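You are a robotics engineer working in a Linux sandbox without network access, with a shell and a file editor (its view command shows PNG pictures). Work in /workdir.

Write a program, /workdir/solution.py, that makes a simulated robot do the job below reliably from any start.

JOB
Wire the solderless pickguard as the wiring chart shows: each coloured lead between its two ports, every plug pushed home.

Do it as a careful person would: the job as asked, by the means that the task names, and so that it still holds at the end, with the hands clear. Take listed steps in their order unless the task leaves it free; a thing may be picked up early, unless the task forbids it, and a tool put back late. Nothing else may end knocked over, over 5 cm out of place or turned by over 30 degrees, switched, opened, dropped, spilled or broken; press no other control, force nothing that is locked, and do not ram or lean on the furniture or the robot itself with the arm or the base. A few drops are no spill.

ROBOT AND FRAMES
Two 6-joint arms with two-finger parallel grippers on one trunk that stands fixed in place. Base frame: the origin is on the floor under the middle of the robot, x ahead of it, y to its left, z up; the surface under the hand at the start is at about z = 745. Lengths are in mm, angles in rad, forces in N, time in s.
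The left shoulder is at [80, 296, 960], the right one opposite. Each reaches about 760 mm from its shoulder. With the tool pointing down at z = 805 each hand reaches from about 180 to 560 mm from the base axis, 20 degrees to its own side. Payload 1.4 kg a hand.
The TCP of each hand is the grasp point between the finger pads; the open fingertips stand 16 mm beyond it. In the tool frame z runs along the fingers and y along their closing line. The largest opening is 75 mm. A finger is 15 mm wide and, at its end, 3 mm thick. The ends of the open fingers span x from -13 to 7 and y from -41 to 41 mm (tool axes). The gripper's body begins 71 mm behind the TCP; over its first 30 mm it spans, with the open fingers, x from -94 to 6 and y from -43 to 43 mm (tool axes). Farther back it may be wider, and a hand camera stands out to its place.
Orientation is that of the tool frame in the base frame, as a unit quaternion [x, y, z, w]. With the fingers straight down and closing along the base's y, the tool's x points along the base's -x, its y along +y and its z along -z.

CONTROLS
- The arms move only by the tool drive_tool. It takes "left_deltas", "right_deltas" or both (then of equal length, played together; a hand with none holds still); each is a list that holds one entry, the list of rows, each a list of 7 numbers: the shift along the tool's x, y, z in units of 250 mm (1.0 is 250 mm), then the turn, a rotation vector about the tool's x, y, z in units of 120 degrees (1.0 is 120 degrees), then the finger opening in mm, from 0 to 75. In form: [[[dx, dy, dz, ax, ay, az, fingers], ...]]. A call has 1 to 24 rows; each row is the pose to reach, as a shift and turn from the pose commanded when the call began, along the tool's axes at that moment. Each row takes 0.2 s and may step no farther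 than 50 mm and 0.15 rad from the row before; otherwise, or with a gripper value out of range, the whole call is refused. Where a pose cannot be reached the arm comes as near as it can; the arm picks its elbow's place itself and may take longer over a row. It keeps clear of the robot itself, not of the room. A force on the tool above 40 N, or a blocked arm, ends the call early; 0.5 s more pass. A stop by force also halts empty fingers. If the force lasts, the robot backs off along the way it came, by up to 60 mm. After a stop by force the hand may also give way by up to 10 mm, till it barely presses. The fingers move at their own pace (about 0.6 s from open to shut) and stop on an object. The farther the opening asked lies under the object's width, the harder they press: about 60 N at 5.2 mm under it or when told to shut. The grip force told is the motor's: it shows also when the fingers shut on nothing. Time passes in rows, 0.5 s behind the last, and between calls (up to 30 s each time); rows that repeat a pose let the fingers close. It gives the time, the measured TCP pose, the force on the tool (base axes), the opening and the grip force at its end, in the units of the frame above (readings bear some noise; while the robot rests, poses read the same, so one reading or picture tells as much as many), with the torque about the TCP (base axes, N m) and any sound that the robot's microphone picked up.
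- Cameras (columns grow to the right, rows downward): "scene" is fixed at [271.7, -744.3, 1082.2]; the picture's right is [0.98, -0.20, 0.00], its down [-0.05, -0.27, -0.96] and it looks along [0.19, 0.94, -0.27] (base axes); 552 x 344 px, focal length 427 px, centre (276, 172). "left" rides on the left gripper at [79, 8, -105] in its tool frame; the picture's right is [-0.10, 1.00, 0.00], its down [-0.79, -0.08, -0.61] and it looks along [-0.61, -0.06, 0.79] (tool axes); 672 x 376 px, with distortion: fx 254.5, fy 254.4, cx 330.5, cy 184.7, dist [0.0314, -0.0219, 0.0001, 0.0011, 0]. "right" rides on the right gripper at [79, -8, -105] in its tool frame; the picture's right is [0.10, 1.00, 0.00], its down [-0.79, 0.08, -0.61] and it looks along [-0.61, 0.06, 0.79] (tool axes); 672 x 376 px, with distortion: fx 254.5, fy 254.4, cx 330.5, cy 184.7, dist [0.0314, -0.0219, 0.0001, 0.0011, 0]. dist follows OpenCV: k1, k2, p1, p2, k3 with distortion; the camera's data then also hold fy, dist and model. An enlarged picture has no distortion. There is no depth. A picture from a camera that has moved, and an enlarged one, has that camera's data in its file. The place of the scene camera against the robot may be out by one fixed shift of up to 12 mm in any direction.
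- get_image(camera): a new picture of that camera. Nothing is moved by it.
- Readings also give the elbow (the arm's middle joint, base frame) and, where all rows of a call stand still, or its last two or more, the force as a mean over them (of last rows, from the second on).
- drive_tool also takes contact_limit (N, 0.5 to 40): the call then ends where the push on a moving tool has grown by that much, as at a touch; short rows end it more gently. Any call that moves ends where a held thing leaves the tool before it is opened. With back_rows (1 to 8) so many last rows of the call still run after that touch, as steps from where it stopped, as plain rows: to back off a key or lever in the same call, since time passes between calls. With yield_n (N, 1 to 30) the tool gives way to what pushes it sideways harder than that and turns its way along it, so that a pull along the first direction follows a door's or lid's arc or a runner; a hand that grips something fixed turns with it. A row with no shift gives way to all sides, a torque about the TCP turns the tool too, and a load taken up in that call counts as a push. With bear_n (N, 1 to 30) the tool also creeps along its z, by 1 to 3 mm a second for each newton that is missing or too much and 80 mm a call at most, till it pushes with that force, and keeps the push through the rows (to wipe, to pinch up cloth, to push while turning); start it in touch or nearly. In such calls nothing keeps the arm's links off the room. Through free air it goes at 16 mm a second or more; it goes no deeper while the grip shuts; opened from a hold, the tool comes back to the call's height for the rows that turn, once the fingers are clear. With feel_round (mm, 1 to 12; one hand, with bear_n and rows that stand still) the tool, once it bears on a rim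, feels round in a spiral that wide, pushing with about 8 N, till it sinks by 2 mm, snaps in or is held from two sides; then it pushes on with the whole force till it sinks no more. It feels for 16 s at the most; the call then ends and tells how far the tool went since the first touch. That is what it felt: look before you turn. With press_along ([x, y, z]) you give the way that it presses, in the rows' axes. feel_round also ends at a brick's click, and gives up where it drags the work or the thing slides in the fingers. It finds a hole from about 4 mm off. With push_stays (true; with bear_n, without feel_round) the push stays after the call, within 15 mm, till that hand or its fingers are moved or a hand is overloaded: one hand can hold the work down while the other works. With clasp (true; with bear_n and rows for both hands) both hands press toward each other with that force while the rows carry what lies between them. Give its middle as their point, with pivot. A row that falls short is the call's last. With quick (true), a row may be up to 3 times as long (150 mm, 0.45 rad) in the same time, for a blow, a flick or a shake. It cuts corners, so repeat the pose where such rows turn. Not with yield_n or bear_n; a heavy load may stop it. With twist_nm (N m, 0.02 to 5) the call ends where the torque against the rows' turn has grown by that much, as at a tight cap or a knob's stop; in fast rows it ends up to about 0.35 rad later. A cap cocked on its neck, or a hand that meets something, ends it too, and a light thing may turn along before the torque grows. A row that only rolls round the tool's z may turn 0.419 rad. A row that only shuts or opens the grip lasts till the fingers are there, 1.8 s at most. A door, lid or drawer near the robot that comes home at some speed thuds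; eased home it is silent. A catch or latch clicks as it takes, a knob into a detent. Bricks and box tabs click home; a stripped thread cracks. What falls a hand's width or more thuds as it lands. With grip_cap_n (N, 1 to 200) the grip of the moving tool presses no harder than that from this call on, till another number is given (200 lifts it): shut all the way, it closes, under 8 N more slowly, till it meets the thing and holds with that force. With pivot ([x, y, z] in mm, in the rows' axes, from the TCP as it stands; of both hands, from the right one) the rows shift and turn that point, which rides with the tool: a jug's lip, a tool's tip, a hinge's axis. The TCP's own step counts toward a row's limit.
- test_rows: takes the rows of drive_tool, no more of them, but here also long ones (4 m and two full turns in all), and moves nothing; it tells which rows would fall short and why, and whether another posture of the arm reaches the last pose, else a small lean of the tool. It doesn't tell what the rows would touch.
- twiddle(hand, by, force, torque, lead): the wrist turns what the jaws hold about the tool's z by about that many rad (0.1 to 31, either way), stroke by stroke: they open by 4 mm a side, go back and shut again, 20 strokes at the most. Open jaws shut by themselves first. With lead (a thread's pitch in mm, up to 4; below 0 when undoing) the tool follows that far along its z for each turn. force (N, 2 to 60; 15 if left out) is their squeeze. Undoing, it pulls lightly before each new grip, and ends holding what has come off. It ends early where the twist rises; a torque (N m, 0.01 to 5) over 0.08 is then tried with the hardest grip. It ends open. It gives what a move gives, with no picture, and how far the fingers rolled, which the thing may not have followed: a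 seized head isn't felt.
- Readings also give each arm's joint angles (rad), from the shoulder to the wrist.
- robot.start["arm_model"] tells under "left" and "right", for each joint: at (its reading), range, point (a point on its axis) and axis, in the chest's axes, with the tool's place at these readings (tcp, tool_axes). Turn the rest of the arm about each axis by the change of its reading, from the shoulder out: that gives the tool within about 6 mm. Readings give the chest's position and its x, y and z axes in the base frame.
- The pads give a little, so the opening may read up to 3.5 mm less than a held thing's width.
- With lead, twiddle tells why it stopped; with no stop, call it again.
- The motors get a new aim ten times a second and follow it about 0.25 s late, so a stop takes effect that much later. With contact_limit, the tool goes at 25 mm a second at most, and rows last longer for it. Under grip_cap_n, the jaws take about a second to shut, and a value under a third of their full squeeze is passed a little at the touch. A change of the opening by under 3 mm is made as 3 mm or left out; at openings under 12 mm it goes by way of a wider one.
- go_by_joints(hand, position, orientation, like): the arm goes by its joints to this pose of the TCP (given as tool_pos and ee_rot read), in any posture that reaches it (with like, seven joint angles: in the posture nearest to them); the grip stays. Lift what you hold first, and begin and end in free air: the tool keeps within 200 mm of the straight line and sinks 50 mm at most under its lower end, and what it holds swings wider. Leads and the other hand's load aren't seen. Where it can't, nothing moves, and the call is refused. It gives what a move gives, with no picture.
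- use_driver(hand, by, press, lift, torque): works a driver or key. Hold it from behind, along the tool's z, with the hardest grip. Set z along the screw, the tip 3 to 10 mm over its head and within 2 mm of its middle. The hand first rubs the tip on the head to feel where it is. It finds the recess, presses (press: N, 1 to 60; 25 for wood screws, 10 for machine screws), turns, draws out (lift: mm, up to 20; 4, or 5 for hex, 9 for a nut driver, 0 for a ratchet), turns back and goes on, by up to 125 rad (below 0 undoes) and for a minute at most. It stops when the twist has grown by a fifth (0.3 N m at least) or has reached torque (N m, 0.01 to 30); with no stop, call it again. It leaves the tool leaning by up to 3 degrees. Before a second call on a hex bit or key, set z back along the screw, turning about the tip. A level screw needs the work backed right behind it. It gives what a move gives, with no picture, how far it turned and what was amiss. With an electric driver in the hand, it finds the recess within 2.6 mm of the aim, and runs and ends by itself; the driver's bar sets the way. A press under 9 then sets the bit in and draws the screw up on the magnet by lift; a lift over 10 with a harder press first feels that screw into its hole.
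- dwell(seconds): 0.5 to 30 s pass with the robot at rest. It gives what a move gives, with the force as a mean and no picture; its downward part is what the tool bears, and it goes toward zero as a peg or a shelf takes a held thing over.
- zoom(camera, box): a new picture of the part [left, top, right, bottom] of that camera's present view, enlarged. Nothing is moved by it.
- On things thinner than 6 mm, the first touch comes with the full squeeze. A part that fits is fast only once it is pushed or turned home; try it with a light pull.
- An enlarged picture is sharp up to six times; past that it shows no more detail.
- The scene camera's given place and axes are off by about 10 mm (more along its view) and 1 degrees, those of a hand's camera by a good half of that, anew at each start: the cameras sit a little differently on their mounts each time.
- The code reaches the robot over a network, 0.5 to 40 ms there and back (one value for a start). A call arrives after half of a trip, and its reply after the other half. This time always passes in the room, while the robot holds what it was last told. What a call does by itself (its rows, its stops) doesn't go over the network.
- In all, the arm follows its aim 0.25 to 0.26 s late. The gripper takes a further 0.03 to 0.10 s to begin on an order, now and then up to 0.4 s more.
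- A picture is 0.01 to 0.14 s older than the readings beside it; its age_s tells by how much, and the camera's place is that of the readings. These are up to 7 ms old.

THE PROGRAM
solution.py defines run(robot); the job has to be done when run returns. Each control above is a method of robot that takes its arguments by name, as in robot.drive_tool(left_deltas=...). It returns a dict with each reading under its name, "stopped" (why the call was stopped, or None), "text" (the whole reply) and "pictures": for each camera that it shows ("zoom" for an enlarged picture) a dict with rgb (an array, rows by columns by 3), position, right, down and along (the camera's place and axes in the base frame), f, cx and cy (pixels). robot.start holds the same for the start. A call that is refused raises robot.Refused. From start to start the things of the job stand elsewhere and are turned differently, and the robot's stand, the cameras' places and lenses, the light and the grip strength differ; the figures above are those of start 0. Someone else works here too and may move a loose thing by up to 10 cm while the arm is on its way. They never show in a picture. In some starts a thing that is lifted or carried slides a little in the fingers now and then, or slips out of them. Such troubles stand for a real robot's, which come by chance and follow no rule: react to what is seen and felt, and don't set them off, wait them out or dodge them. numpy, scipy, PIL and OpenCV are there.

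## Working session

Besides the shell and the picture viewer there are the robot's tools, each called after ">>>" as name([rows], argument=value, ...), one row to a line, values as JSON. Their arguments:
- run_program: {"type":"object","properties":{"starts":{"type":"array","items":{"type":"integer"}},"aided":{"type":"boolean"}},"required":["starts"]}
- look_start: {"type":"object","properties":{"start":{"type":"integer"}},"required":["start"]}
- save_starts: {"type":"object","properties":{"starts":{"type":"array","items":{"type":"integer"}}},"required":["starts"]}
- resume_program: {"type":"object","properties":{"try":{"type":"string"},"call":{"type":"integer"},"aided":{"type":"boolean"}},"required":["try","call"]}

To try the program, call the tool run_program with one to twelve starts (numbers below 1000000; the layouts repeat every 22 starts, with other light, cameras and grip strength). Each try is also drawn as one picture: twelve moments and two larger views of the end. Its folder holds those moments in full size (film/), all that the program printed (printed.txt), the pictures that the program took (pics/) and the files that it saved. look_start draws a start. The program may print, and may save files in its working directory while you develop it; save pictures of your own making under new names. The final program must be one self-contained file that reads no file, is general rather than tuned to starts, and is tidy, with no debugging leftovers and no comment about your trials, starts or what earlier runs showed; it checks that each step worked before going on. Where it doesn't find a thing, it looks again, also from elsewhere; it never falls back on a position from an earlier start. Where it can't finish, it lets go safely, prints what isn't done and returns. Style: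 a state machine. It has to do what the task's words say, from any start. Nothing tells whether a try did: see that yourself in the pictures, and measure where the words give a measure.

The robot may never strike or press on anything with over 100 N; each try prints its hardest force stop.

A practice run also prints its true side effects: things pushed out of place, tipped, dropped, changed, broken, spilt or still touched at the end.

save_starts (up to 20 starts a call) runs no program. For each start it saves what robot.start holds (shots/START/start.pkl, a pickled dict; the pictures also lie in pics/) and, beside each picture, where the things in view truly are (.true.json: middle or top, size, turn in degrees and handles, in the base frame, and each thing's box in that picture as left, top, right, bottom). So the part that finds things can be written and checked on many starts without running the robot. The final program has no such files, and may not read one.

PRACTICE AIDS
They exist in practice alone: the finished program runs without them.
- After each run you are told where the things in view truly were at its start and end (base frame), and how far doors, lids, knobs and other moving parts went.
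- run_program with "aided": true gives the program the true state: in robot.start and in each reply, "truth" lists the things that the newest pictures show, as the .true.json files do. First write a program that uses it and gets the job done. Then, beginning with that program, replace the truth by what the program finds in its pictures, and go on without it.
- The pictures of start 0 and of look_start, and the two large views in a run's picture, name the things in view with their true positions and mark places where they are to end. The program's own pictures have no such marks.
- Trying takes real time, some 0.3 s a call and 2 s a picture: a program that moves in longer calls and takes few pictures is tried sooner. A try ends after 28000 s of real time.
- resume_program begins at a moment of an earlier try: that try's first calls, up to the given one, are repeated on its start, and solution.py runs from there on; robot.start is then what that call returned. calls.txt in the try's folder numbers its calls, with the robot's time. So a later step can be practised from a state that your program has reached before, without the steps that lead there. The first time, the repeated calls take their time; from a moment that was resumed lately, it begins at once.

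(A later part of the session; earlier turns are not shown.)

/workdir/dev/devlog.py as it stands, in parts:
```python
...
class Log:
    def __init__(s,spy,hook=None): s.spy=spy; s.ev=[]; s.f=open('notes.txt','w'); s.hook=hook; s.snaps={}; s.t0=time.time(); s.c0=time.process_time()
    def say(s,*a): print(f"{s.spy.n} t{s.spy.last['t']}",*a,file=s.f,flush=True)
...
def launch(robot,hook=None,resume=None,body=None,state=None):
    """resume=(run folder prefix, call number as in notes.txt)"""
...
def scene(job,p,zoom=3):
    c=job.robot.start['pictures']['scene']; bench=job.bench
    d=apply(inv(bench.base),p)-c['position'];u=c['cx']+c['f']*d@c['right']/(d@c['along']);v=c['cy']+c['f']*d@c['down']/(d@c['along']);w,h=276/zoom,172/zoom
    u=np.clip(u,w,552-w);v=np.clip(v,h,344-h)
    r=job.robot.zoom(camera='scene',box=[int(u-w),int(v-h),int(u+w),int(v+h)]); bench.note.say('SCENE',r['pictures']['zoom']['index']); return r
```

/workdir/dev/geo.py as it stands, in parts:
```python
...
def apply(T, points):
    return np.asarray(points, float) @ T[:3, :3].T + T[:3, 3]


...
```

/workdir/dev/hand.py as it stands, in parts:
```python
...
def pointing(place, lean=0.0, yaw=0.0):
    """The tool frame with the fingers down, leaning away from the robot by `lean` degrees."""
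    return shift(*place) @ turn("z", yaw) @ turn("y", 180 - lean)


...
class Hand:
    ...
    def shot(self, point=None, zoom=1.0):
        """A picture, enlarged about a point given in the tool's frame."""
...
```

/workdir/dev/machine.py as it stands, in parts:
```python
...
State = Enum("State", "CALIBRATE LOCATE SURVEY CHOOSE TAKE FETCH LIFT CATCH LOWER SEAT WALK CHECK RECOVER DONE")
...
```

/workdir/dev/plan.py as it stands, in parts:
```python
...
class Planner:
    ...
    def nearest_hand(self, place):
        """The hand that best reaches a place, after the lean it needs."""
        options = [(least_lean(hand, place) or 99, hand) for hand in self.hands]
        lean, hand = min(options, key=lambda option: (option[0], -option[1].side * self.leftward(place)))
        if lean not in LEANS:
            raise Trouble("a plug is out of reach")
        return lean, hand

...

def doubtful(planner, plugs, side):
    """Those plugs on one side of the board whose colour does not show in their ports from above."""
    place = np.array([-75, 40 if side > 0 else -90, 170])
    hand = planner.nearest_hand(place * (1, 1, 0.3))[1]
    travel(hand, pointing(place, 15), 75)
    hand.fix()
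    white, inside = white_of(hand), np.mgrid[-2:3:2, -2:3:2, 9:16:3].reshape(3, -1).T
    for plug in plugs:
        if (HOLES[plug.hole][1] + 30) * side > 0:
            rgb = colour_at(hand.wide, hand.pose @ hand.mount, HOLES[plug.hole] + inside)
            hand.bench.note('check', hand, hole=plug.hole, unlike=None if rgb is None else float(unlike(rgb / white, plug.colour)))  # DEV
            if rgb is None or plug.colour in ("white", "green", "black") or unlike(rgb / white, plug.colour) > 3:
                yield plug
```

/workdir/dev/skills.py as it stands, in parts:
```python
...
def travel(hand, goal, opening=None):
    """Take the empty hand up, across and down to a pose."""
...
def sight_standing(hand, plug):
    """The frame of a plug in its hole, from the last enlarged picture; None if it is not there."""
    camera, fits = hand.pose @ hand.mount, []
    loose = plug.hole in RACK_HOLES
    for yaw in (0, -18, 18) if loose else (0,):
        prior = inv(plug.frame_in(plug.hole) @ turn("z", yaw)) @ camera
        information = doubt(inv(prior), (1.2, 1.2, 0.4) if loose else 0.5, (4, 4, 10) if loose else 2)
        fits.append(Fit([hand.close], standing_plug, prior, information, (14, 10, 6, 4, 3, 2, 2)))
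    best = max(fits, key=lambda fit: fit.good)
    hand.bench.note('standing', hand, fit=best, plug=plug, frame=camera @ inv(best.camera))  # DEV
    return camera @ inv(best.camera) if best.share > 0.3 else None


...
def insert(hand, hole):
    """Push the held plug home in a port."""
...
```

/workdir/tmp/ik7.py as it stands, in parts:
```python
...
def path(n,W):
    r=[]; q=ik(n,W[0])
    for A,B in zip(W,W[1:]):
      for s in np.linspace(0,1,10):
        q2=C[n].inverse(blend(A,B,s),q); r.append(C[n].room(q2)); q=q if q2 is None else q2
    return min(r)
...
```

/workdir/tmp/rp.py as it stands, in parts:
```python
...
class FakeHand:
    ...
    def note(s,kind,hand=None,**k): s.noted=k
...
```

```bash
cd /workdir/dev; python - <<'E'
def sub(f,a,b,n=1):
    s=open(f).read(); assert s.count(a)>=1,(f,a); open(f,'w').write(s.replace(a,b) if n==0 else s.replace(a,b,n))
s=open('plan.py').read(); s=s[:s.index('def doubtful')]+'''def doubtful(planner, plugs, side):
    """Those plugs on one side of the board that do not show in their ports from above."""
    place = np.array([-75, 40 if side > 0 else -90, 170])
    hand = planner.nearest_hand(place * (1, 1, 0.3))[1]
    travel(hand, pointing(place, 15), 75)
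    hand.fix()
    for plug in plugs:
        if (HOLES[plug.hole][1] + 30) * side > 0:
            hand.close = hand.shot(apply(inv(hand.pose), HOLES[plug.hole] + 9 * UP), 5.5)
            if sight_standing(hand, plug) is None:
                yield plug
'''
open('plan.py','w').write(s)
sub('skills.py','if best.share > 0.3 else None','if best.share > 0.36 and best.count > 50 else None')
sub('devlog.py',"s.t0=time.time();","s.t0=time.time(); s.say('start',time.strftime('%H:%M:%S'));")
E
cd ..; cat > solution.py <<'E'
import sys; sys.path.insert(0,'/workdir/dev')
from devlog import *
def hook(kind,job,state):
    if state is State.CHOOSE: raise StopIteration
def run(robot): launch(robot,hook)
E
python -c "import solution"
```

```text
(no output)
```

>>> run_program(starts=[4,6,19,13])

```text
start 4: the program ran to its end; ended at 6 s after 9 calls; force stops 0; side effects: none; picture: runs/023_start4/film.png
truly, at the start (base frame, mm): white lead middle [470.0, 176.0, 759.0]; white plug middle [390.0, 176.0, 758.0], turned 0.0 degrees; white plug middle [550.0, 176.0, 758.0], turned 180.0 degrees; yellow lead middle [470.0, 100.0, 759.0]; yellow plug middle [390.0, 100.0, 758.0], turned 0.0 degrees; yellow plug middle [550.0, 100.0, 758.0], turned 180.0 degrees; red lead middle [470.0, 214.0, 759.0]; red plug middle [390.0, 214.0, 758.0], turned 0.0 degrees; red plug middle [550.0, 214.0, 758.0], turned 180.0 degrees; blue lead middle [470.0, 138.0, 759.0]; blue plug middle [390.0, 138.0, 758.0], turned 0.0 degrees; blue plug middle [550.0, 138.0, 758.0], turned 180.0 degrees; green lead middle [470.0, -386.0, 759.0]; green plug middle [390.0, -386.0, 758.0], turned 0.0 degrees; green plug middle [550.0, -386.0, 758.0], turned 180.0 degrees; orange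 lead middle [470.0, -310.0, 759.0]
truly, at the end (base frame, mm): white lead middle [470.0, 176.0, 759.0]; white plug middle [390.0, 176.0, 758.0], turned 0.0 degrees; white plug middle [550.0, 176.0, 758.0], turned 180.0 degrees; yellow lead middle [470.0, 100.0, 759.0]; yellow plug middle [390.0, 100.0, 758.0], turned 0.0 degrees; yellow plug middle [550.0, 100.0, 758.0], turned 180.0 degrees; red lead middle [470.0, 214.0, 759.0]; red plug middle [390.0, 214.0, 758.0], turned 0.0 degrees; red plug middle [550.0, 214.0, 758.0], turned 180.0 degrees; blue lead middle [470.0, 138.0, 759.0]; blue plug middle [390.0, 138.0, 758.0], turned 0.0 degrees; blue plug middle [550.0, 138.0, 758.0], turned 180.0 degrees; green lead middle [470.0, -386.0, 759.0]; green plug middle [390.0, -386.0, 758.0], turned 0.0 degrees; green plug middle [550.0, -386.0, 758.0], turned 180.0 degrees; orange lead middle [470.0, -310.0, 759.0]

start 6: the program ran to its end; ended at 6 s after 9 calls; force stops 0; side effects: none; picture: runs/023_start6/film.png
truly, at the start (base frame, mm): white lead middle [420.0, 326.0, 759.0]; white plug middle [340.0, 326.0, 758.0], turned 0.0 degrees; white plug middle [500.0, 326.0, 758.0], turned 180.0 degrees; yellow lead middle [420.0, 250.0, 759.0]; yellow plug middle [340.0, 250.0, 758.0], turned 0.0 degrees; yellow plug middle [500.0, 250.0, 758.0], turned 180.0 degrees; red lead middle [420.0, 377.0, 760.0]; red plug middle [350.0, 395.0, 745.0], turned -165.0 degrees; red plug middle [500.0, 364.0, 759.0], turned 180.0 degrees; blue lead middle [420.0, 288.0, 759.0]; blue plug middle [340.0, 288.0, 758.0], turned 0.0 degrees; blue plug middle [500.0, 288.0, 758.0], turned 180.0 degrees; green lead middle [420.0, -236.0, 759.0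]; green plug middle [340.0, -236.0, 758.0], turned 0.0 degrees; green plug middle [500.0, -236.0, 758.0], turned 180.0 degrees; orange lead middle [420.0, -160.0, 759.0]
truly, at the end (base frame, mm): white lead middle [420.0, 326.0, 759.0]; white plug middle [340.0, 326.0, 758.0], turned 0.0 degrees; white plug middle [500.0, 326.0, 758.0], turned 180.0 degrees; yellow lead middle [420.0, 250.0, 759.0]; yellow plug middle [340.0, 250.0, 758.0], turned 0.0 degrees; yellow plug middle [500.0, 250.0, 758.0], turned 180.0 degrees; red lead middle [420.0, 377.0, 760.0]; red plug middle [350.0, 395.0, 745.0], turned -165.0 degrees; red plug middle [500.0, 364.0, 759.0], turned 180.0 degrees; blue lead middle [420.0, 288.0, 759.0]; blue plug middle [340.0, 288.0, 758.0], turned 0.0 degrees; blue plug middle [500.0, 288.0, 758.0], turned 180.0 degrees; green lead middle [420.0, -236.0, 759.0]; green plug middle [340.0, -236.0, 758.0], turned 0.0 degrees; green plug middle [500.0, -236.0, 758.0], turned 180.0 degrees; orange lead middle [420.0, -160.0, 759.0]

start 19: the program ran to its end; ended at 6 s after 9 calls; force stops 0; side effects: none; picture: runs/023_start19/film.png
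truly, at the start (base frame, mm): white lead middle [420.0, 376.0, 759.0]; white plug middle [340.0, 376.0, 758.0], turned 0.0 degrees; white plug middle [500.0, 376.0, 758.0], turned -180.0 degrees; yellow lead middle [420.0, 300.0, 759.0]; yellow plug middle [340.0, 300.0, 758.0], turned 0.0 degrees; yellow plug middle [500.0, 300.0, 758.0], turned -180.0 degrees; red lead middle [420.0, 414.0, 759.0]; red plug middle [340.0, 414.0, 758.0], turned 0.0 degrees; red plug middle [500.0, 414.0, 758.0], turned -180.0 degrees; blue lead middle [420.0, 338.0, 759.0]; blue plug middle [340.0, 338.0, 758.0], turned 0.0 degrees; blue plug middle [500.0, 338.0, 758.0], turned -180.0 degrees; green lead middle [420.0, -186.0, 759.0]; green plug middle [340.0, -186.0, 758.0], turned 0.0 degrees; green plug middle [500.0, -186.0, 758.0], turned -180.0 degrees; orange lead middle [420.0, -110.0, 759.0]
truly, at the end (base frame, mm): white lead middle [420.0, 376.0, 759.0]; white plug middle [340.0, 376.0, 758.0], turned 0.0 degrees; white plug middle [500.0, 376.0, 758.0], turned -180.0 degrees; yellow lead middle [420.0, 300.0, 759.0]; yellow plug middle [340.0, 300.0, 758.0], turned 0.0 degrees; yellow plug middle [500.0, 300.0, 758.0], turned -180.0 degrees; red lead middle [420.0, 414.0, 759.0]; red plug middle [340.0, 414.0, 758.0], turned 0.0 degrees; red plug middle [500.0, 414.0, 758.0], turned -180.0 degrees; blue lead middle [420.0, 338.0, 759.0]; blue plug middle [340.0, 338.0, 758.0], turned 0.0 degrees; blue plug middle [500.0, 338.0, 758.0], turned -180.0 degrees; green lead middle [420.0, -186.0, 759.0]; green plug middle [340.0, -186.0, 758.0], turned 0.0 degrees; green plug middle [500.0, -186.0, 758.0], turned -180.0 degrees; orange lead middle [420.0, -110.0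, 759.0]

start 13: the program ran to its end; ended at 6 s after 9 calls; force stops 0; side effects: none; picture: runs/023_start13/film.png
truly, at the start (base frame, mm): white lead middle [370.0, 326.0, 759.0]; white plug middle [290.0, 326.0, 758.0], turned 0.0 degrees; white plug middle [450.0, 326.0, 758.0], turned 180.0 degrees; yellow lead middle [370.0, 250.0, 759.0]; yellow plug middle [290.0, 250.0, 758.0], turned 0.0 degrees; yellow plug middle [450.0, 250.0, 758.0], turned 180.0 degrees; red lead middle [370.0, 364.0, 759.0]; red plug middle [290.0, 364.0, 758.0], turned 0.0 degrees; red plug middle [450.0, 364.0, 758.0], turned 180.0 degrees; blue lead middle [370.0, 288.0, 759.0]; blue plug middle [290.0, 288.0, 758.0], turned 0.0 degrees; blue plug middle [450.0, 288.0, 758.0], turned 180.0 degrees; green lead middle [370.0, -236.0, 759.0]; green plug middle [290.0, -236.0, 758.0], turned 0.0 degrees; green plug middle [450.0, -236.0, 758.0], turned 180.0 degrees; orange lead middle [370.0, -160.0, 759.0]
truly, at the end (base frame, mm): white lead middle [370.0, 326.0, 759.0]; white plug middle [290.0, 326.0, 758.0], turned 0.0 degrees; white plug middle [450.0, 326.0, 758.0], turned 180.0 degrees; yellow lead middle [370.0, 250.0, 759.0]; yellow plug middle [290.0, 250.0, 758.0], turned 0.0 degrees; yellow plug middle [450.0, 250.0, 758.0], turned 180.0 degrees; red lead middle [370.0, 364.0, 759.0]; red plug middle [290.0, 364.0, 758.0], turned 0.0 degrees; red plug middle [450.0, 364.0, 758.0], turned 180.0 degrees; blue lead middle [370.0, 288.0, 759.0]; blue plug middle [290.0, 288.0, 758.0], turned 0.0 degrees; blue plug middle [450.0, 288.0, 758.0], turned 180.0 degrees; green lead middle [370.0, -236.0, 759.0]; green plug middle [290.0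, -236.0, 758.0], turned 0.0 degrees; green plug middle [450.0, -236.0, 758.0], turned 180.0 degrees; orange lead middle [370.0, -160.0, 759.0]
```

```bash
cd /workdir; for d in runs/023*; do echo $d; cut -c1-220 $d/notes.txt; cat $d/printed.txt; done
```

```text
runs/023_start13
0 t0.0 start 21:50:13
0 t0.0 ===== CALIBRATE None [] real 0 cpu 0
2 t2.2 l calibrate [  91.87    8.96 -111.91] share 0.93 96 [0]
3 t2.2 r calibrate [  73.93   -8.94 -107.2 ] share 0.89 96 [1]
3 t2.2 ===== LOCATE None [] real 4 cpu 0
6 t4.2 l board [-151.82   91.81  336.74] share 0.82 2008 [2]
6 t4.2 r board [-133.56 -174.33  334.51] share 0.80 1794 [3]
6 t4.2 ===== SURVEY None [] real 8 cpu 1
8 t5.9 l   fix [-48.53 192.8  220.38] jump [-2.8   2.46  0.89] 0.2 deg share 0.82 1881 [4] w 75.0
9 t5.9 r   fix [ -44.11 -189.75  219.62] jump [ 0.27  0.44 -0.12] 0.3 deg share 0.79 1818 [5] w 75.0
9 t5.9       colours cost=[0.3 1.1 0.2 0.3 0.6 2.  2.8 1.3] names=['yellow', 'blue', 'white', 'red', 'orange', 'black', 'green', 'purple']
9 t5.9 ===== CHOOSE None [] real 13 cpu 1
9 t5.9 END real 13 cpu 1
runs/023_start19
0 t0.0 start 21:50:12
0 t0.0 ===== CALIBRATE None [] real 0 cpu 0
2 t2.2 l calibrate [ 78.13  13.02 -98.33] share 0.82 96 [0]
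3 t2.2 r calibrate [ 73.54  -1.85 -97.87] share 0.92 96 [1]
3 t2.2 ===== LOCATE None [] real 4 cpu 0
6 t4.1 l board [-187.76   44.93  324.58] share 0.81 1902 [2]
6 t4.1 r board [-186.17 -220.45  324.19] share 0.83 1863 [3]
6 t4.1 ===== SURVEY None [] real 9 cpu 1
8 t6.1 l   fix [-53.72 193.28 217.22] jump [-7.58  4.76 -2.03] 0.6 deg share 0.82 1729 [4] w 75.0
9 t6.1 r   fix [ -44.06 -188.51  216.72] jump [-0.34  0.44 -2.11] 0.1 deg share 0.82 1775 [5] w 75.0
9 t6.1       colours cost=[0.4 0.6 0.5 0.8 0.4 2.1 0.9 1.5] names=['yellow', 'blue', 'white', 'red', 'orange', 'black', 'green', 'purple']
9 t6.1 ===== CHOOSE None [] real 14 cpu 2
9 t6.1 END real 14 cpu 2
runs/023_start4
0 t0.0 start 21:50:13
0 t0.0 ===== CALIBRATE None [] real 0 cpu 0
2 t1.8 l calibrate [  80.47   12.66 -107.41] share 0.93 96 [0]
3 t1.8 r calibrate [  77.26   -6.8  -106.49] share 0.92 96 [1]
3 t1.8 ===== LOCATE None [] real 4 cpu 0
6 t3.7 l board [-247.28  233.56  331.16] share 0.75 1784 [2]
6 t3.7 r board [-239.31  -30.38  333.42] share 0.80 1679 [3]
6 t3.7 ===== SURVEY None [] real 8 cpu 1
8 t6.0 l   fix [-49.97 180.82 218.46] jump [ -4.02 -10.82  -2.14] 0.4 deg share 0.74 1810 [4] w 75.0
9 t6.0 r   fix [ -54.2  -201.05  218.15] jump [-10.3   -9.64  -1.04] 0.3 deg share 0.76 1879 [5] w 75.0
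9 t6.0       colours cost=[0.8 1.1 1.  2.7 1.6 2.9 1.3 1.4] names=['yellow', 'blue', 'white', 'red', 'orange', 'black', 'green', 'purple']
9 t6.0 ===== CHOOSE None [] real 15 cpu 2
9 t6.0 END real 15 cpu 2
runs/023_start6
0 t0.0 start 21:50:12
0 t0.0 ===== CALIBRATE None [] real 0 cpu 0
2 t1.9 l calibrate [ 69.54   8.33 -89.11] share 0.89 96 [0]
3 t1.9 r calibrate [  86.63   -5.4  -108.71] share 0.93 96 [1]
3 t1.9 ===== LOCATE None [] real 4 cpu 0
6 t3.8 l board [-168.41   97.87  325.74] share 0.74 1856 [2]
6 t3.8 r board [-202.2  -173.37  332.77] share 0.79 2006 [3]
6 t3.8 ===== SURVEY None [] real 8 cpu 1
8 t5.4 l   fix [-46.54 188.85 219.21] jump [-1.64 -2.01  0.53] 0.7 deg share 0.73 1647 [4] w 74.9
9 t5.4 r   fix [ -44.17 -191.72  220.68] jump [ 0.96 -0.59 -0.11] 0.2 deg share 0.81 1921 [5] w 74.9
9 t5.4       colours cost=[0.3 0.6 0.5 1.  0.3 2.1 0.7 1.4] names=['yellow', 'blue', 'white', 'red', 'orange', 'black', 'green', 'purple']
9 t5.4 ===== CHOOSE None [] real 13 cpu 1
9 t5.4 END real 13 cpu 1
```

```bash
cd /workdir; df -h /workdir | tail -1; du -sh runs; cat > solution.py <<'E'
import sys; sys.path.insert(0,'/workdir/dev')
from devlog import *
def hook(kind,job,state):
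    if kind=='trouble':
        scene(job,(0,0,200),1.0)
        if sum(job.setbacks.values())>=6: raise StopIteration
    if state is State.FETCH:
        for h in job.hands:
            h.go([pointing((-45,120*h.side,220),5)],75); s=h.shot(); job.bench.note('OVERVIEW',h,pics=[s.picture['index']])
        raise StopIteration
def run(robot): launch(robot,hook)
E
python -c "import solution"; python -m pyflakes dev/machine.py 2>/dev/null | grep -v "may be undefined" | head
```

```text
/dev/vda        252G  2.2G   79G   3% /
634M	runs
```

>>> run_program(starts=[0,1,3,4,5,6,7,13,14,15,17,19])

```text
start 0: the program ran to its end; ended at 896 s after 723 calls; force stops 1, the hardest at 41 N; side effects: none; picture: runs/024_start0/film.png
truly, at the start (base frame, mm): white lead middle [420.0, 326.0, 759.0]; white plug middle [340.0, 326.0, 758.0], turned 0.0 degrees; white plug middle [500.0, 326.0, 758.0], turned 180.0 degrees; yellow lead middle [420.0, 250.0, 759.0]; yellow plug middle [340.0, 250.0, 758.0], turned 0.0 degrees; yellow plug middle [500.0, 250.0, 758.0], turned 180.0 degrees; red lead middle [420.0, 364.0, 759.0]; red plug middle [340.0, 364.0, 758.0], turned 0.0 degrees; red plug middle [500.0, 364.0, 758.0], turned 180.0 degrees; blue lead middle [420.0, 288.0, 759.0]; blue plug middle [340.0, 288.0, 758.0], turned 0.0 degrees; blue plug middle [500.0, 288.0, 758.0], turned 180.0 degrees; green lead middle [420.0, -236.0, 759.0]; green plug middle [340.0, -236.0, 758.0], turned 0.0 degrees; green plug middle [500.0, -236.0, 758.0], turned 180.0 degrees; orange lead middle [420.0, -160.0, 759.0]
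truly, at the end (base frame, mm): white lead middle [429.0, 120.0, 798.0]; white plug middle [383.0, 144.0, 801.0], turned 0.0 degrees; white plug middle [440.0, 135.0, 801.0], turned 0.0 degrees; yellow lead middle [440.0, 116.0, 803.0]; yellow plug middle [383.0, 116.0, 801.0], turned 0.0 degrees; yellow plug middle [440.0, 77.0, 801.0], turned 1.0 degrees; red lead middle [445.0, 64.0, 807.0]; red plug middle [383.0, 88.0, 801.0], turned 0.0 degrees; red plug middle [440.0, 19.0, 801.0], turned 1.0 degrees; blue lead middle [420.0, 288.0, 759.0]; blue plug middle [340.0, 288.0, 758.0], turned 0.0 degrees; blue plug middle [500.0, 288.0, 758.0], turned 180.0 degrees; green lead middle [393.0, -32.0, 803.0]; green plug middle [366.0, -41.0, 803.0], turned -20.0 degrees; green plug middle [367.0, 7.0, 801.0], turned 0.0 degrees; orange lead middle [364.0, -77.0, 801.0]
SEAT: the right hand was stopped: stopped in row 20 (right hand): the force on the tool passed its limit at 41 N (the readings are from after the stop); the commanded pose is now the measured one
SEAT: the right camera does not face the board
SEAT: the right camera does not face the board
SEAT: the right camera does not face the board
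SEAT: the right camera does not face the board
SEAT: the right camera does not face the board
SEAT: the green plug does not go into TREBLE IN

start 1: the program ran to its end; ended at 361 s after 357 calls; force stops 1, the hardest at 40 N; side effects: lm black lead a is still touched; picture: runs/024_start1/film.png
truly, at the start (base frame, mm): white lead middle [470.0, 276.0, 759.0]; white plug middle [390.0, 276.0, 758.0], turned 0.0 degrees; white plug middle [550.0, 276.0, 758.0], turned 180.0 degrees; yellow lead middle [470.0, 200.0, 759.0]; yellow plug middle [390.0, 200.0, 758.0], turned 0.0 degrees; yellow plug middle [550.0, 200.0, 758.0], turned 180.0 degrees; red lead middle [470.0, 314.0, 759.0]; red plug middle [390.0, 314.0, 758.0], turned 0.0 degrees; red plug middle [550.0, 314.0, 758.0], turned 180.0 degrees; blue lead middle [470.0, 238.0, 759.0]; blue plug middle [390.0, 238.0, 758.0], turned 0.0 degrees; blue plug middle [550.0, 238.0, 758.0], turned 180.0 degrees; green lead middle [470.0, -286.0, 759.0]; green plug middle [390.0, -286.0, 758.0], turned 0.0 degrees; green plug middle [550.0, -286.0, 758.0], turned 180.0 degrees; orange lead middle [470.0, -210.0, 759.0]
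truly, at the end (base frame, mm): white lead middle [470.0, 276.0, 759.0]; white plug middle [390.0, 276.0, 758.0], turned 0.0 degrees; white plug middle [550.0, 276.0, 758.0], turned 180.0 degrees; yellow lead middle [470.0, 200.0, 759.0]; yellow plug middle [390.0, 200.0, 758.0], turned 0.0 degrees; yellow plug middle [550.0, 200.0, 758.0], turned 180.0 degrees; red lead middle [470.0, 314.0, 759.0]; red plug middle [390.0, 314.0, 758.0], turned 0.0 degrees; red plug middle [550.0, 314.0, 758.0], turned 180.0 degrees; blue lead middle [470.0, 238.0, 759.0]; blue plug middle [390.0, 238.0, 758.0], turned 0.0 degrees; blue plug middle [550.0, 238.0, 758.0], turned 180.0 degrees; green lead middle [470.0, -286.0, 759.0]; green plug middle [390.0, -286.0, 758.0], turned 0.0 degrees; green plug middle [550.0, -286.0, 758.0], turned 180.0 degrees; orange lead middle [470.0, -210.0, 759.0]
SEAT: the black plug does not go into TREBLE IN
CATCH: the black plug is not seen hanging from its cord
CATCH: the black plug is not seen hanging from its cord
CATCH: the black plug is not seen hanging from its cord
CATCH: the black plug is not seen hanging from its cord
CATCH: the black plug is not seen hanging from its cord
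RECOVER: the right hand was stopped: stopped in row 17 (right hand): the force on the tool passed its limit at 40 N (the readings are from after the stop) (hand on the other arm); the commanded pose is now the measured one

start 3: the program ran to its end; ended at 911 s after 742 calls; force stops 0; side effects: none; picture: runs/024_start3/film.png
truly, at the start (base frame, mm): white lead middle [470.0, 326.0, 759.0]; white plug middle [390.0, 326.0, 758.0], turned 0.0 degrees; white plug middle [550.0, 326.0, 758.0], turned -180.0 degrees; yellow lead middle [470.0, 250.0, 759.0]; yellow plug middle [390.0, 250.0, 758.0], turned 0.0 degrees; yellow plug middle [550.0, 250.0, 758.0], turned -180.0 degrees; red lead middle [470.0, 364.0, 759.0]; red plug middle [390.0, 364.0, 758.0], turned 0.0 degrees; red plug middle [550.0, 364.0, 758.0], turned -180.0 degrees; blue lead middle [470.0, 288.0, 759.0]; blue plug middle [390.0, 288.0, 758.0], turned 0.0 degrees; blue plug middle [550.0, 288.0, 758.0], turned -180.0 degrees; green lead middle [470.0, -236.0, 759.0]; green plug middle [390.0, -236.0, 758.0], turned 0.0 degrees; green plug middle [550.0, -236.0, 758.0], turned -180.0 degrees; orange lead middle [470.0, -160.0, 759.0]
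truly, at the end (base frame, mm): white lead middle [479.0, 122.0, 794.0]; white plug middle [433.0, 144.0, 801.0], turned 0.0 degrees; white plug middle [490.0, 135.0, 801.0], turned 0.0 degrees; yellow lead middle [488.0, 84.0, 800.0]; yellow plug middle [433.0, 116.0, 801.0], turned 0.0 degrees; yellow plug middle [490.0, 76.0, 802.0], turned 1.0 degrees; red lead middle [495.0, 63.0, 803.0]; red plug middle [433.0, 88.0, 801.0], turned 0.0 degrees; red plug middle [490.0, 19.0, 802.0], turned 0.0 degrees; blue lead middle [470.0, 24.0, 798.0]; blue plug middle [433.0, 60.0, 801.0], turned 0.0 degrees; blue plug middle [450.0, 21.0, 801.0], turned 0.0 degrees; green lead middle [443.0, -27.0, 791.0]; green plug middle [413.0, -36.0, 801.0], turned 1.0 degrees; green plug middle [417.0, 7.0, 801.0], turned 0.0 degrees; orange lead middle [422.0, -86.0, 794.0]
SEAT: the right camera does not face the board
SEAT: the right camera does not recognise the board
SEAT: the right camera does not recognise the board
SEAT: the right camera does not recognise the board
SEAT: the right camera does not recognise the board
SEAT: the right camera does not recognise the board
Not wired: purple.

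start 4: the program ran to its end; ended at 537 s after 446 calls; force stops 0; side effects: lm orange lead b is still touched; picture: runs/024_start4/film.png
truly, at the start (base frame, mm): white lead middle [470.0, 176.0, 759.0]; white plug middle [390.0, 176.0, 758.0], turned 0.0 degrees; white plug middle [550.0, 176.0, 758.0], turned 180.0 degrees; yellow lead middle [470.0, 100.0, 759.0]; yellow plug middle [390.0, 100.0, 758.0], turned 0.0 degrees; yellow plug middle [550.0, 100.0, 758.0], turned 180.0 degrees; red lead middle [470.0, 214.0, 759.0]; red plug middle [390.0, 214.0, 758.0], turned 0.0 degrees; red plug middle [550.0, 214.0, 758.0], turned 180.0 degrees; blue lead middle [470.0, 138.0, 759.0]; blue plug middle [390.0, 138.0, 758.0], turned 0.0 degrees; blue plug middle [550.0, 138.0, 758.0], turned 180.0 degrees; green lead middle [470.0, -386.0, 759.0]; green plug middle [390.0, -386.0, 758.0], turned 0.0 degrees; green plug middle [550.0, -386.0, 758.0], turned 180.0 degrees; orange lead middle [470.0, -310.0, 759.0]
truly, at the end (base frame, mm): white lead middle [470.0, 176.0, 759.0]; white plug middle [390.0, 176.0, 758.0], turned 0.0 degrees; white plug middle [550.0, 176.0, 758.0], turned 180.0 degrees; yellow lead middle [470.0, 100.0, 759.0]; yellow plug middle [390.0, 100.0, 758.0], turned 0.0 degrees; yellow plug middle [550.0, 100.0, 758.0], turned 180.0 degrees; red lead middle [470.0, 214.0, 759.0]; red plug middle [390.0, 214.0, 758.0], turned 0.0 degrees; red plug middle [550.0, 214.0, 758.0], turned 180.0 degrees; blue lead middle [470.0, 138.0, 759.0]; blue plug middle [390.0, 138.0, 758.0], turned 0.0 degrees; blue plug middle [550.0, 138.0, 758.0], turned 180.0 degrees; green lead middle [470.0, -386.0, 759.0];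 green plug middle [390.0, -386.0, 758.0], turned 0.0 degrees; green plug middle [550.0, -386.0, 758.0], turned 180.0 degrees; orange lead middle [537.0, 255.0, 1189.0]
CATCH: the black plug is not seen hanging from its cord
CATCH: the orange plug is not seen hanging from its cord
CATCH: the orange plug is not seen hanging from its cord
SEAT: the orange plug does not go into VOLUME TONE
CATCH: the orange plug is not seen hanging from its cord
CATCH: the orange plug is not seen hanging from its cord
CATCH: the orange plug is not seen hanging from its cord

start 5: the program ran to its end; ended at 1021 s after 843 calls; force stops 1, the hardest at 43 N; side effects: none; picture: runs/024_start5/film.png
truly, at the start (base frame, mm): white lead middle [420.0, 176.0, 759.0]; white plug middle [340.0, 176.0, 758.0], turned 0.0 degrees; white plug middle [500.0, 176.0, 758.0], turned 180.0 degrees; yellow lead middle [420.0, 100.0, 759.0]; yellow plug middle [340.0, 100.0, 758.0], turned 0.0 degrees; yellow plug middle [500.0, 100.0, 758.0], turned 180.0 degrees; red lead middle [420.0, 214.0, 759.0]; red plug middle [340.0, 214.0, 758.0], turned 0.0 degrees; red plug middle [500.0, 214.0, 758.0], turned 180.0 degrees; blue lead middle [420.0, 138.0, 759.0]; blue plug middle [340.0, 138.0, 758.0], turned 0.0 degrees; blue plug middle [500.0, 138.0, 758.0], turned 180.0 degrees; green lead middle [420.0, -386.0, 759.0]; green plug middle [340.0, -386.0, 758.0], turned 0.0 degrees; green plug middle [500.0, -386.0, 758.0], turned 180.0 degrees; orange lead middle [420.0, -310.0, 759.0]
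truly, at the end (base frame, mm): white lead middle [434.0, 7.0, 793.0]; white plug middle [383.0, -6.0, 801.0], turned 0.0 degrees; white plug middle [440.0, -15.0, 801.0], turned 1.0 degrees; yellow lead middle [439.0, -33.0, 807.0]; yellow plug middle [383.0, -34.0, 801.0], turned 1.0 degrees; yellow plug middle [440.0, -73.0, 801.0], turned 1.0 degrees; red lead middle [438.0, -82.0, 804.0]; red plug middle [383.0, -62.0, 801.0], turned 1.0 degrees; red plug middle [440.0, -131.0, 801.0], turned 1.0 degrees; blue lead middle [421.0, -126.0, 798.0]; blue plug middle [383.0, -90.0, 801.0], turned 0.0 degrees; blue plug middle [400.0, -129.0, 801.0], turned 0.0 degrees; green lead middle [393.0, -177.0, 791.0]; green plug middle [363.0, -186.0, 801.0], turned 1.0 degrees; green plug middle [367.0, -143.0, 802.0], turned 0.0 degrees; orange lead middle [376.0, -214.0, 798.0]
SEAT: the right hand was stopped: stopped in row 19 (right hand): the force on the tool passed its limit at 43 N (the readings are from after the stop); the commanded pose is now the measured one
All leads are wired.

start 6: the program ran to its end; ended at 666 s after 518 calls; force stops 1, the hardest at 40 N; side effects: lm green lead a is still touched; lm green lead b is still touched; lm purple lead b is still touched; lm green lead is still touched; picture: runs/024_start6/film.png
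truly, at the start (base frame, mm): white lead middle [420.0, 326.0, 759.0]; white plug middle [340.0, 326.0, 758.0], turned 0.0 degrees; white plug middle [500.0, 326.0, 758.0], turned 180.0 degrees; yellow lead middle [420.0, 250.0, 759.0]; yellow plug middle [340.0, 250.0, 758.0], turned 0.0 degrees; yellow plug middle [500.0, 250.0, 758.0], turned 180.0 degrees; red lead middle [420.0, 377.0, 760.0]; red plug middle [350.0, 395.0, 745.0], turned -165.0 degrees; red plug middle [500.0, 364.0, 759.0], turned 180.0 degrees; blue lead middle [420.0, 288.0, 759.0]; blue plug middle [340.0, 288.0, 758.0], turned 0.0 degrees; blue plug middle [500.0, 288.0, 758.0], turned 180.0 degrees; green lead middle [420.0, -236.0, 759.0]; green plug middle [340.0, -236.0, 758.0], turned 0.0 degrees; green plug middle [500.0, -236.0, 758.0], turned 180.0 degrees; orange lead middle [420.0, -160.0, 759.0]
truly, at the end (base frame, mm): white lead middle [428.0, 120.0, 798.0]; white plug middle [383.0, 144.0, 801.0], turned 0.0 degrees; white plug middle [440.0, 135.0, 801.0], turned 0.0 degrees; yellow lead middle [440.0, 116.0, 802.0]; yellow plug middle [383.0, 116.0, 801.0], turned 0.0 degrees; yellow plug middle [440.0, 77.0, 801.0], turned 1.0 degrees; red lead middle [539.0, 272.0, 775.0]; red plug middle [516.0, 222.0, 748.0], turned -127.0 degrees; red plug middle [558.0, 329.0, 747.0], turned -81.0 degrees; blue lead middle [420.0, 288.0, 759.0]; blue plug middle [340.0, 288.0, 758.0], turned 0.0 degrees; blue plug middle [500.0, 288.0, 758.0], turned 180.0 degrees; green lead middle [398.0, -50.0, 827.0]; green plug middle [366.0, -98.0, 850.0], turned 0.0 degrees; green plug middle [378.0, 5.0, 801.0], turned 0.0 degrees; orange lead middle [372.0, -86.0, 794.0]
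the red plug is not in rack -80 +319
CATCH: the red plug is not seen hanging from its cord
CATCH: the red plug is not seen hanging from its cord
CATCH: the red plug is not seen hanging from its cord
CATCH: the red plug is not seen hanging from its cord
CATCH: the red plug is not seen hanging from its cord
CATCH: the red plug is not seen hanging from its cord
SEAT: the left hand was stopped: stopped in row 1 (left hand): the force on the tool passed its limit at 40 N (the readings are from after the stop); the commanded pose is now the measured one

start 7: the program ran to its end; ended at 640 s after 530 calls; force stops 0; side effects: lm orange lead a is still touched; lm orange lead is still touched; picture: runs/024_start7/film.png
truly, at the start (base frame, mm): white lead middle [470.0, 326.0, 759.0]; white plug middle [390.0, 326.0, 758.0], turned 0.0 degrees; white plug middle [550.0, 326.0, 758.0], turned 180.0 degrees; yellow lead middle [470.0, 250.0, 759.0]; yellow plug middle [390.0, 250.0, 758.0], turned 0.0 degrees; yellow plug middle [550.0, 250.0, 758.0], turned 180.0 degrees; red lead middle [470.0, 364.0, 759.0]; red plug middle [390.0, 364.0, 758.0], turned 0.0 degrees; red plug middle [550.0, 364.0, 758.0], turned 180.0 degrees; blue lead middle [470.0, 288.0, 759.0]; blue plug middle [390.0, 288.0, 758.0], turned 0.0 degrees; blue plug middle [550.0, 288.0, 758.0], turned 180.0 degrees; green lead middle [470.0, -236.0, 759.0]; green plug middle [390.0, -236.0, 758.0], turned 0.0 degrees; green plug middle [550.0, -236.0, 758.0], turned 180.0 degrees; orange lead middle [470.0, -160.0, 759.0]
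truly, at the end (base frame, mm): white lead middle [479.0, 122.0, 794.0]; white plug middle [433.0, 144.0, 801.0], turned 0.0 degrees; white plug middle [490.0, 135.0, 801.0], turned 0.0 degrees; yellow lead middle [490.0, 86.0, 800.0]; yellow plug middle [433.0, 116.0, 801.0], turned 0.0 degrees; yellow plug middle [490.0, 77.0, 801.0], turned 0.0 degrees; red lead middle [495.0, 65.0, 807.0]; red plug middle [433.0, 88.0, 801.0], turned 0.0 degrees; red plug middle [490.0, 19.0, 801.0], turned 1.0 degrees; blue lead middle [470.0, 288.0, 759.0]; blue plug middle [390.0, 288.0, 758.0], turned 0.0 degrees; blue plug middle [550.0, 288.0, 758.0], turned 180.0 degrees; green lead middle [470.0, -236.0, 759.0]; green plug middle [550.0, -236.0, 758.0], turned 180.0 degrees; orange lead middle [451.0, -156.0, 1264.0]; orange plug middle [472.0, -167.0, 1320.0], turned 136.0 degrees
SEAT: the left camera does not recognise the board
SEAT: the left camera does not recognise the board
SEAT: the left camera does not recognise the board
SEAT: the left camera does not recognise the board
SEAT: the left camera does not recognise the board
CATCH: the orange plug is not seen hanging from its cord
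CATCH: the left hand was stopped: stopped in row 9 (left hand): the arm was blocked; the commanded pose is now the measured one

start 13: the program ran to its end; ended at 442 s after 345 calls; force stops 0; side effects: none; picture: runs/024_start13/film.png
truly, at the start (base frame, mm): white lead middle [370.0, 326.0, 759.0]; white plug middle [290.0, 326.0, 758.0], turned 0.0 degrees; white plug middle [450.0, 326.0, 758.0], turned 180.0 degrees; yellow lead middle [370.0, 250.0, 759.0]; yellow plug middle [290.0, 250.0, 758.0], turned 0.0 degrees; yellow plug middle [450.0, 250.0, 758.0], turned 180.0 degrees; red lead middle [370.0, 364.0, 759.0]; red plug middle [290.0, 364.0, 758.0], turned 0.0 degrees; red plug middle [450.0, 364.0, 758.0], turned 180.0 degrees; blue lead middle [370.0, 288.0, 759.0]; blue plug middle [290.0, 288.0, 758.0], turned 0.0 degrees; blue plug middle [450.0, 288.0, 758.0], turned 180.0 degrees; green lead middle [370.0, -236.0, 759.0]; green plug middle [290.0, -236.0, 758.0], turned 0.0 degrees; green plug middle [450.0, -236.0, 758.0], turned 180.0 degrees; orange lead middle [370.0, -160.0, 759.0]
truly, at the end (base frame, mm): white lead middle [390.0, 157.0, 797.0]; white plug middle [333.0, 144.0, 801.0], turned 0.0 degrees; white plug middle [390.0, 135.0, 803.0], turned 1.0 degrees; yellow lead middle [396.0, 110.0, 802.0]; yellow plug middle [333.0, 116.0, 801.0], turned 0.0 degrees; yellow plug middle [390.0, 77.0, 801.0], turned 1.0 degrees; red lead middle [394.0, 65.0, 806.0]; red plug middle [333.0, 88.0, 801.0], turned 0.0 degrees; red plug middle [390.0, 19.0, 801.0], turned 1.0 degrees; blue lead middle [370.0, 288.0, 759.0]; blue plug middle [290.0, 288.0, 758.0], turned 0.0 degrees; blue plug middle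 [450.0, 288.0, 758.0], turned 180.0 degrees; green lead middle [370.0, -236.0, 759.0]; green plug middle [290.0, -236.0, 758.0], turned 0.0 degrees; green plug middle [450.0, -236.0, 758.0], turned 180.0 degrees; orange lead middle [322.0, -86.0, 793.0]
the purple plug is not in rack -80 -319
the purple plug is not in rack +80 -319

start 14: the program ran to its end; ended at 733 s after 613 calls; force stops 6, the hardest at 43 N; side effects: lm purple lead b is still touched; picture: runs/024_start14/film.png
truly, at the start (base frame, mm): white lead middle [470.0, 226.0, 759.0]; white plug middle [390.0, 226.0, 758.0], turned 0.0 degrees; white plug middle [550.0, 226.0, 758.0], turned 180.0 degrees; yellow lead middle [470.0, 150.0, 759.0]; yellow plug middle [390.0, 150.0, 758.0], turned 0.0 degrees; yellow plug middle [550.0, 150.0, 758.0], turned 180.0 degrees; red lead middle [470.0, 264.0, 759.0]; red plug middle [390.0, 264.0, 758.0], turned 0.0 degrees; red plug middle [550.0, 264.0, 758.0], turned 180.0 degrees; blue lead middle [470.0, 188.0, 759.0]; blue plug middle [390.0, 188.0, 758.0], turned 0.0 degrees; blue plug middle [550.0, 188.0, 758.0], turned 180.0 degrees; green lead middle [470.0, -336.0, 759.0]; green plug middle [390.0, -336.0, 758.0], turned 0.0 degrees; green plug middle [550.0, -336.0, 758.0], turned 180.0 degrees; orange lead middle [470.0, -260.0, 759.0]
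truly, at the end (base frame, mm): white lead middle [470.0, 226.0, 759.0]; white plug middle [390.0, 226.0, 758.0], turned 0.0 degrees; yellow lead middle [470.0, 150.0, 759.0]; yellow plug middle [390.0, 150.0, 758.0], turned 0.0 degrees; yellow plug middle [550.0, 150.0, 758.0], turned 180.0 degrees; red lead middle [470.0, 264.0, 759.0]; red plug middle [390.0, 264.0, 758.0], turned 0.0 degrees; blue lead middle [470.0, 188.0, 759.0]; blue plug middle [390.0, 188.0, 758.0], turned 0.0 degrees; blue plug middle [550.0, 188.0, 758.0], turned 180.0 degrees; green lead middle [470.0, -336.0, 759.0]; green plug middle [390.0, -336.0, 758.0], turned 0.0 degrees; green plug middle [550.0, -336.0, 758.0], turned 180.0 degrees; orange lead middle [423.0, -163.0, 796.0]; orange plug middle [369.0, -178.0, 801.0], turned 1.0 degrees; orange plug middle [413.0, -164.0, 801.0], turned 1.0 degrees
SEAT: the right hand was stopped: stopped in row 7 (right hand): the force on the tool passed its limit at 42 N (the readings are from after the stop); the commanded pose is now the measured one
SEAT: the right hand was stopped: stopped in row 17 (right hand): the force on the tool passed its limit at 41 N (the readings are from after the stop); the commanded pose is now the measured one
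SEAT: the right hand was stopped: stopped in row 7 (right hand): the force on the tool passed its limit at 42 N (the readings are from after the stop); the commanded pose is now the measured one
SEAT: the right hand was stopped: stopped in row 19 (right hand): the force on the tool passed its limit at 41 N (the readings are from after the stop); the commanded pose is now the measured one
SEAT: the right hand was stopped: stopped in row 11 (right hand): the force on the tool passed its limit at 43 N (the readings are from after the stop); the commanded pose is now the measured one
SEAT: the right hand was stopped: stopped in row 20 (right hand): the force on the tool passed its limit at 42 N (the readings are from after the stop); the commanded pose is now the measured one
SEAT: the left camera does not recognise the board

start 15: the program ran to its end; ended at 722 s after 586 calls; force stops 0; side effects: none; picture: runs/024_start15/film.png
truly, at the start (base frame, mm): white lead middle [370.0, 226.0, 759.0]; white plug middle [290.0, 226.0, 758.0], turned 0.0 degrees; white plug middle [450.0, 226.0, 758.0], turned 180.0 degrees; yellow lead middle [370.0, 150.0, 759.0]; yellow plug middle [290.0, 150.0, 758.0], turned 0.0 degrees; yellow plug middle [450.0, 150.0, 758.0], turned 180.0 degrees; red lead middle [370.0, 264.0, 759.0]; red plug middle [290.0, 264.0, 758.0], turned 0.0 degrees; red plug middle [450.0, 264.0, 758.0], turned 180.0 degrees; blue lead middle [370.0, 188.0, 759.0]; blue plug middle [290.0, 188.0, 758.0], turned 0.0 degrees; blue plug middle [450.0, 188.0, 758.0], turned 180.0 degrees; green lead middle [370.0, -336.0, 759.0]; green plug middle [290.0, -336.0, 758.0], turned 0.0 degrees; green plug middle [450.0, -336.0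, 758.0], turned 180.0 degrees; orange lead middle [370.0, -260.0, 759.0]
truly, at the end (base frame, mm): white lead middle [390.0, 56.0, 795.0]; white plug middle [333.0, 44.0, 801.0], turned 0.0 degrees; white plug middle [390.0, 35.0, 801.0], turned 1.0 degrees; yellow lead middle [395.0, 10.0, 801.0]; yellow plug middle [333.0, 16.0, 801.0], turned 0.0 degrees; yellow plug middle [390.0, -23.0, 801.0], turned 1.0 degrees; red lead middle [395.0, -36.0, 806.0]; red plug middle [333.0, -12.0, 801.0], turned 0.0 degrees; red plug middle [390.0, -81.0, 801.0], turned 1.0 degrees; blue lead middle [370.0, -76.0, 798.0]; blue plug middle [333.0, -40.0, 801.0], turned 0.0 degrees; blue plug middle [350.0, -79.0, 801.0], turned 1.0 degrees; green lead middle [343.0, -127.0, 791.0]; green plug middle [313.0, -136.0, 801.0], turned 1.0 degrees; green plug middle [317.0, -93.0, 801.0], turned 0.0 degrees; orange lead middle [322.0, -186.0, 794.0]
All leads are wired.

start 17: the program ran to its end; ended at 497 s after 436 calls; force stops 6, the hardest at 57 N; side effects: lm white lead a is still touched; lm white lead b is still touched; picture: runs/024_start17/film.png
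truly, at the start (base frame, mm): white lead middle [370.0, 276.0, 759.0]; white plug middle [290.0, 276.0, 758.0], turned 0.0 degrees; white plug middle [450.0, 276.0, 758.0], turned 180.0 degrees; yellow lead middle [370.0, 200.0, 759.0]; yellow plug middle [290.0, 200.0, 758.0], turned 0.0 degrees; yellow plug middle [450.0, 200.0, 758.0], turned 180.0 degrees; red lead middle [370.0, 314.0, 759.0]; red plug middle [290.0, 314.0, 758.0], turned 0.0 degrees; red plug middle [450.0, 314.0, 758.0], turned 180.0 degrees; blue lead middle [370.0, 238.0, 759.0]; blue plug middle [290.0, 238.0, 758.0], turned 0.0 degrees; blue plug middle [450.0, 238.0, 758.0], turned 180.0 degrees; green lead middle [370.0, -286.0, 759.0]; green plug middle [290.0, -286.0, 758.0], turned 0.0 degrees; green plug middle [450.0, -286.0, 758.0], turned 180.0 degrees; orange lead middle [370.0, -210.0, 759.0]
truly, at the end (base frame, mm): white lead middle [460.0, 131.0, 1260.0]; white plug middle [467.0, 153.0, 1315.0], turned -121.0 degrees; white plug middle [462.0, 131.0, 1181.0], turned -84.0 degrees; yellow lead middle [370.0, 200.0, 759.0]; yellow plug middle [290.0, 200.0, 758.0], turned 0.0 degrees; yellow plug middle [450.0, 200.0, 758.0], turned 180.0 degrees; red lead middle [370.0, 314.0, 759.0]; red plug middle [290.0, 314.0, 758.0], turned 0.0 degrees; red plug middle [450.0, 314.0, 758.0], turned 180.0 degrees; blue lead middle [370.0, 238.0, 759.0]; blue plug middle [290.0, 238.0, 758.0], turned 0.0 degrees; blue plug middle [450.0, 238.0, 758.0], turned 180.0 degrees; green lead middle [332.0, -82.0, 793.0]; green plug middle [313.0, -86.0, 801.0], turned 0.0 degrees; green plug middle [317.0, -43.0, 801.0], turned 0.0 degrees; orange lead middle [319.0, -139.0, 794.0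]
SEAT: the right hand was stopped: stopped in row 4 (right hand): the force on the tool passed its limit at 40 N (the readings are from after the stop); the commanded pose is now the measured one
SEAT: the right hand was stopped: stopped in row 2 (right hand): the force on the tool passed its limit at 47 N (the readings are from after the stop); the commanded pose is now the measured one
SEAT: the right hand was stopped: stopped in row 2 (right hand): the force on the tool passed its limit at 44 N (the readings are from after the stop); the commanded pose is now the measured one
SEAT: the right hand was stopped: stopped in row 2 (right hand): the force on the tool passed its limit at 57 N (the readings are from after the stop); the commanded pose is now the measured one
SEAT: the right hand was stopped: stopped in row 2 (right hand): the force on the tool passed its limit at 44 N (the readings are from after the stop); the commanded pose is now the measured one
SEAT: the right hand was stopped: stopped in row 2 (right hand): the force on the tool passed its limit at 45 N (the readings are from after the stop); the commanded pose is now the measured one
CATCH: the white plug is not seen hanging from its cord

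start 19: the program ran to its end; ended at 752 s after 594 calls; force stops 0; side effects: none; picture: runs/024_start19/film.png
truly, at the start (base frame, mm): white lead middle [420.0, 376.0, 759.0]; white plug middle [340.0, 376.0, 758.0], turned 0.0 degrees; white plug middle [500.0, 376.0, 758.0], turned -180.0 degrees; yellow lead middle [420.0, 300.0, 759.0]; yellow plug middle [340.0, 300.0, 758.0], turned 0.0 degrees; yellow plug middle [500.0, 300.0, 758.0], turned -180.0 degrees; red lead middle [420.0, 414.0, 759.0]; red plug middle [340.0, 414.0, 758.0], turned 0.0 degrees; red plug middle [500.0, 414.0, 758.0], turned -180.0 degrees; blue lead middle [420.0, 338.0, 759.0]; blue plug middle [340.0, 338.0, 758.0], turned 0.0 degrees; blue plug middle [500.0, 338.0, 758.0], turned -180.0 degrees; green lead middle [420.0, -186.0, 759.0]; green plug middle [340.0, -186.0, 758.0], turned 0.0 degrees; green plug middle [500.0, -186.0, 758.0], turned -180.0 degrees; orange lead middle [420.0, -110.0, 759.0]
truly, at the end (base frame, mm): white lead middle [429.0, 172.0, 795.0]; white plug middle [383.0, 194.0, 801.0], turned 0.0 degrees; white plug middle [440.0, 185.0, 801.0], turned 1.0 degrees; yellow lead middle [442.0, 138.0, 797.0]; yellow plug middle [383.0, 166.0, 801.0], turned 0.0 degrees; yellow plug middle [440.0, 127.0, 801.0], turned 1.0 degrees; red lead middle [445.0, 114.0, 807.0]; red plug middle [383.0, 138.0, 801.0], turned 0.0 degrees; red plug middle [440.0, 69.0, 801.0], turned 1.0 degrees; blue lead middle [421.0, 74.0, 799.0]; blue plug middle [383.0, 110.0, 801.0], turned 0.0 degrees; blue plug middle [400.0, 71.0, 801.0], turned 1.0 degrees; green lead middle [393.0, 23.0, 791.0]; green plug middle [363.0, 14.0, 801.0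], turned 1.0 degrees; green plug middle [367.0, 57.0, 801.0], turned 0.0 degrees; orange lead middle [372.0, -36.0, 794.0]
All leads are wired.
```

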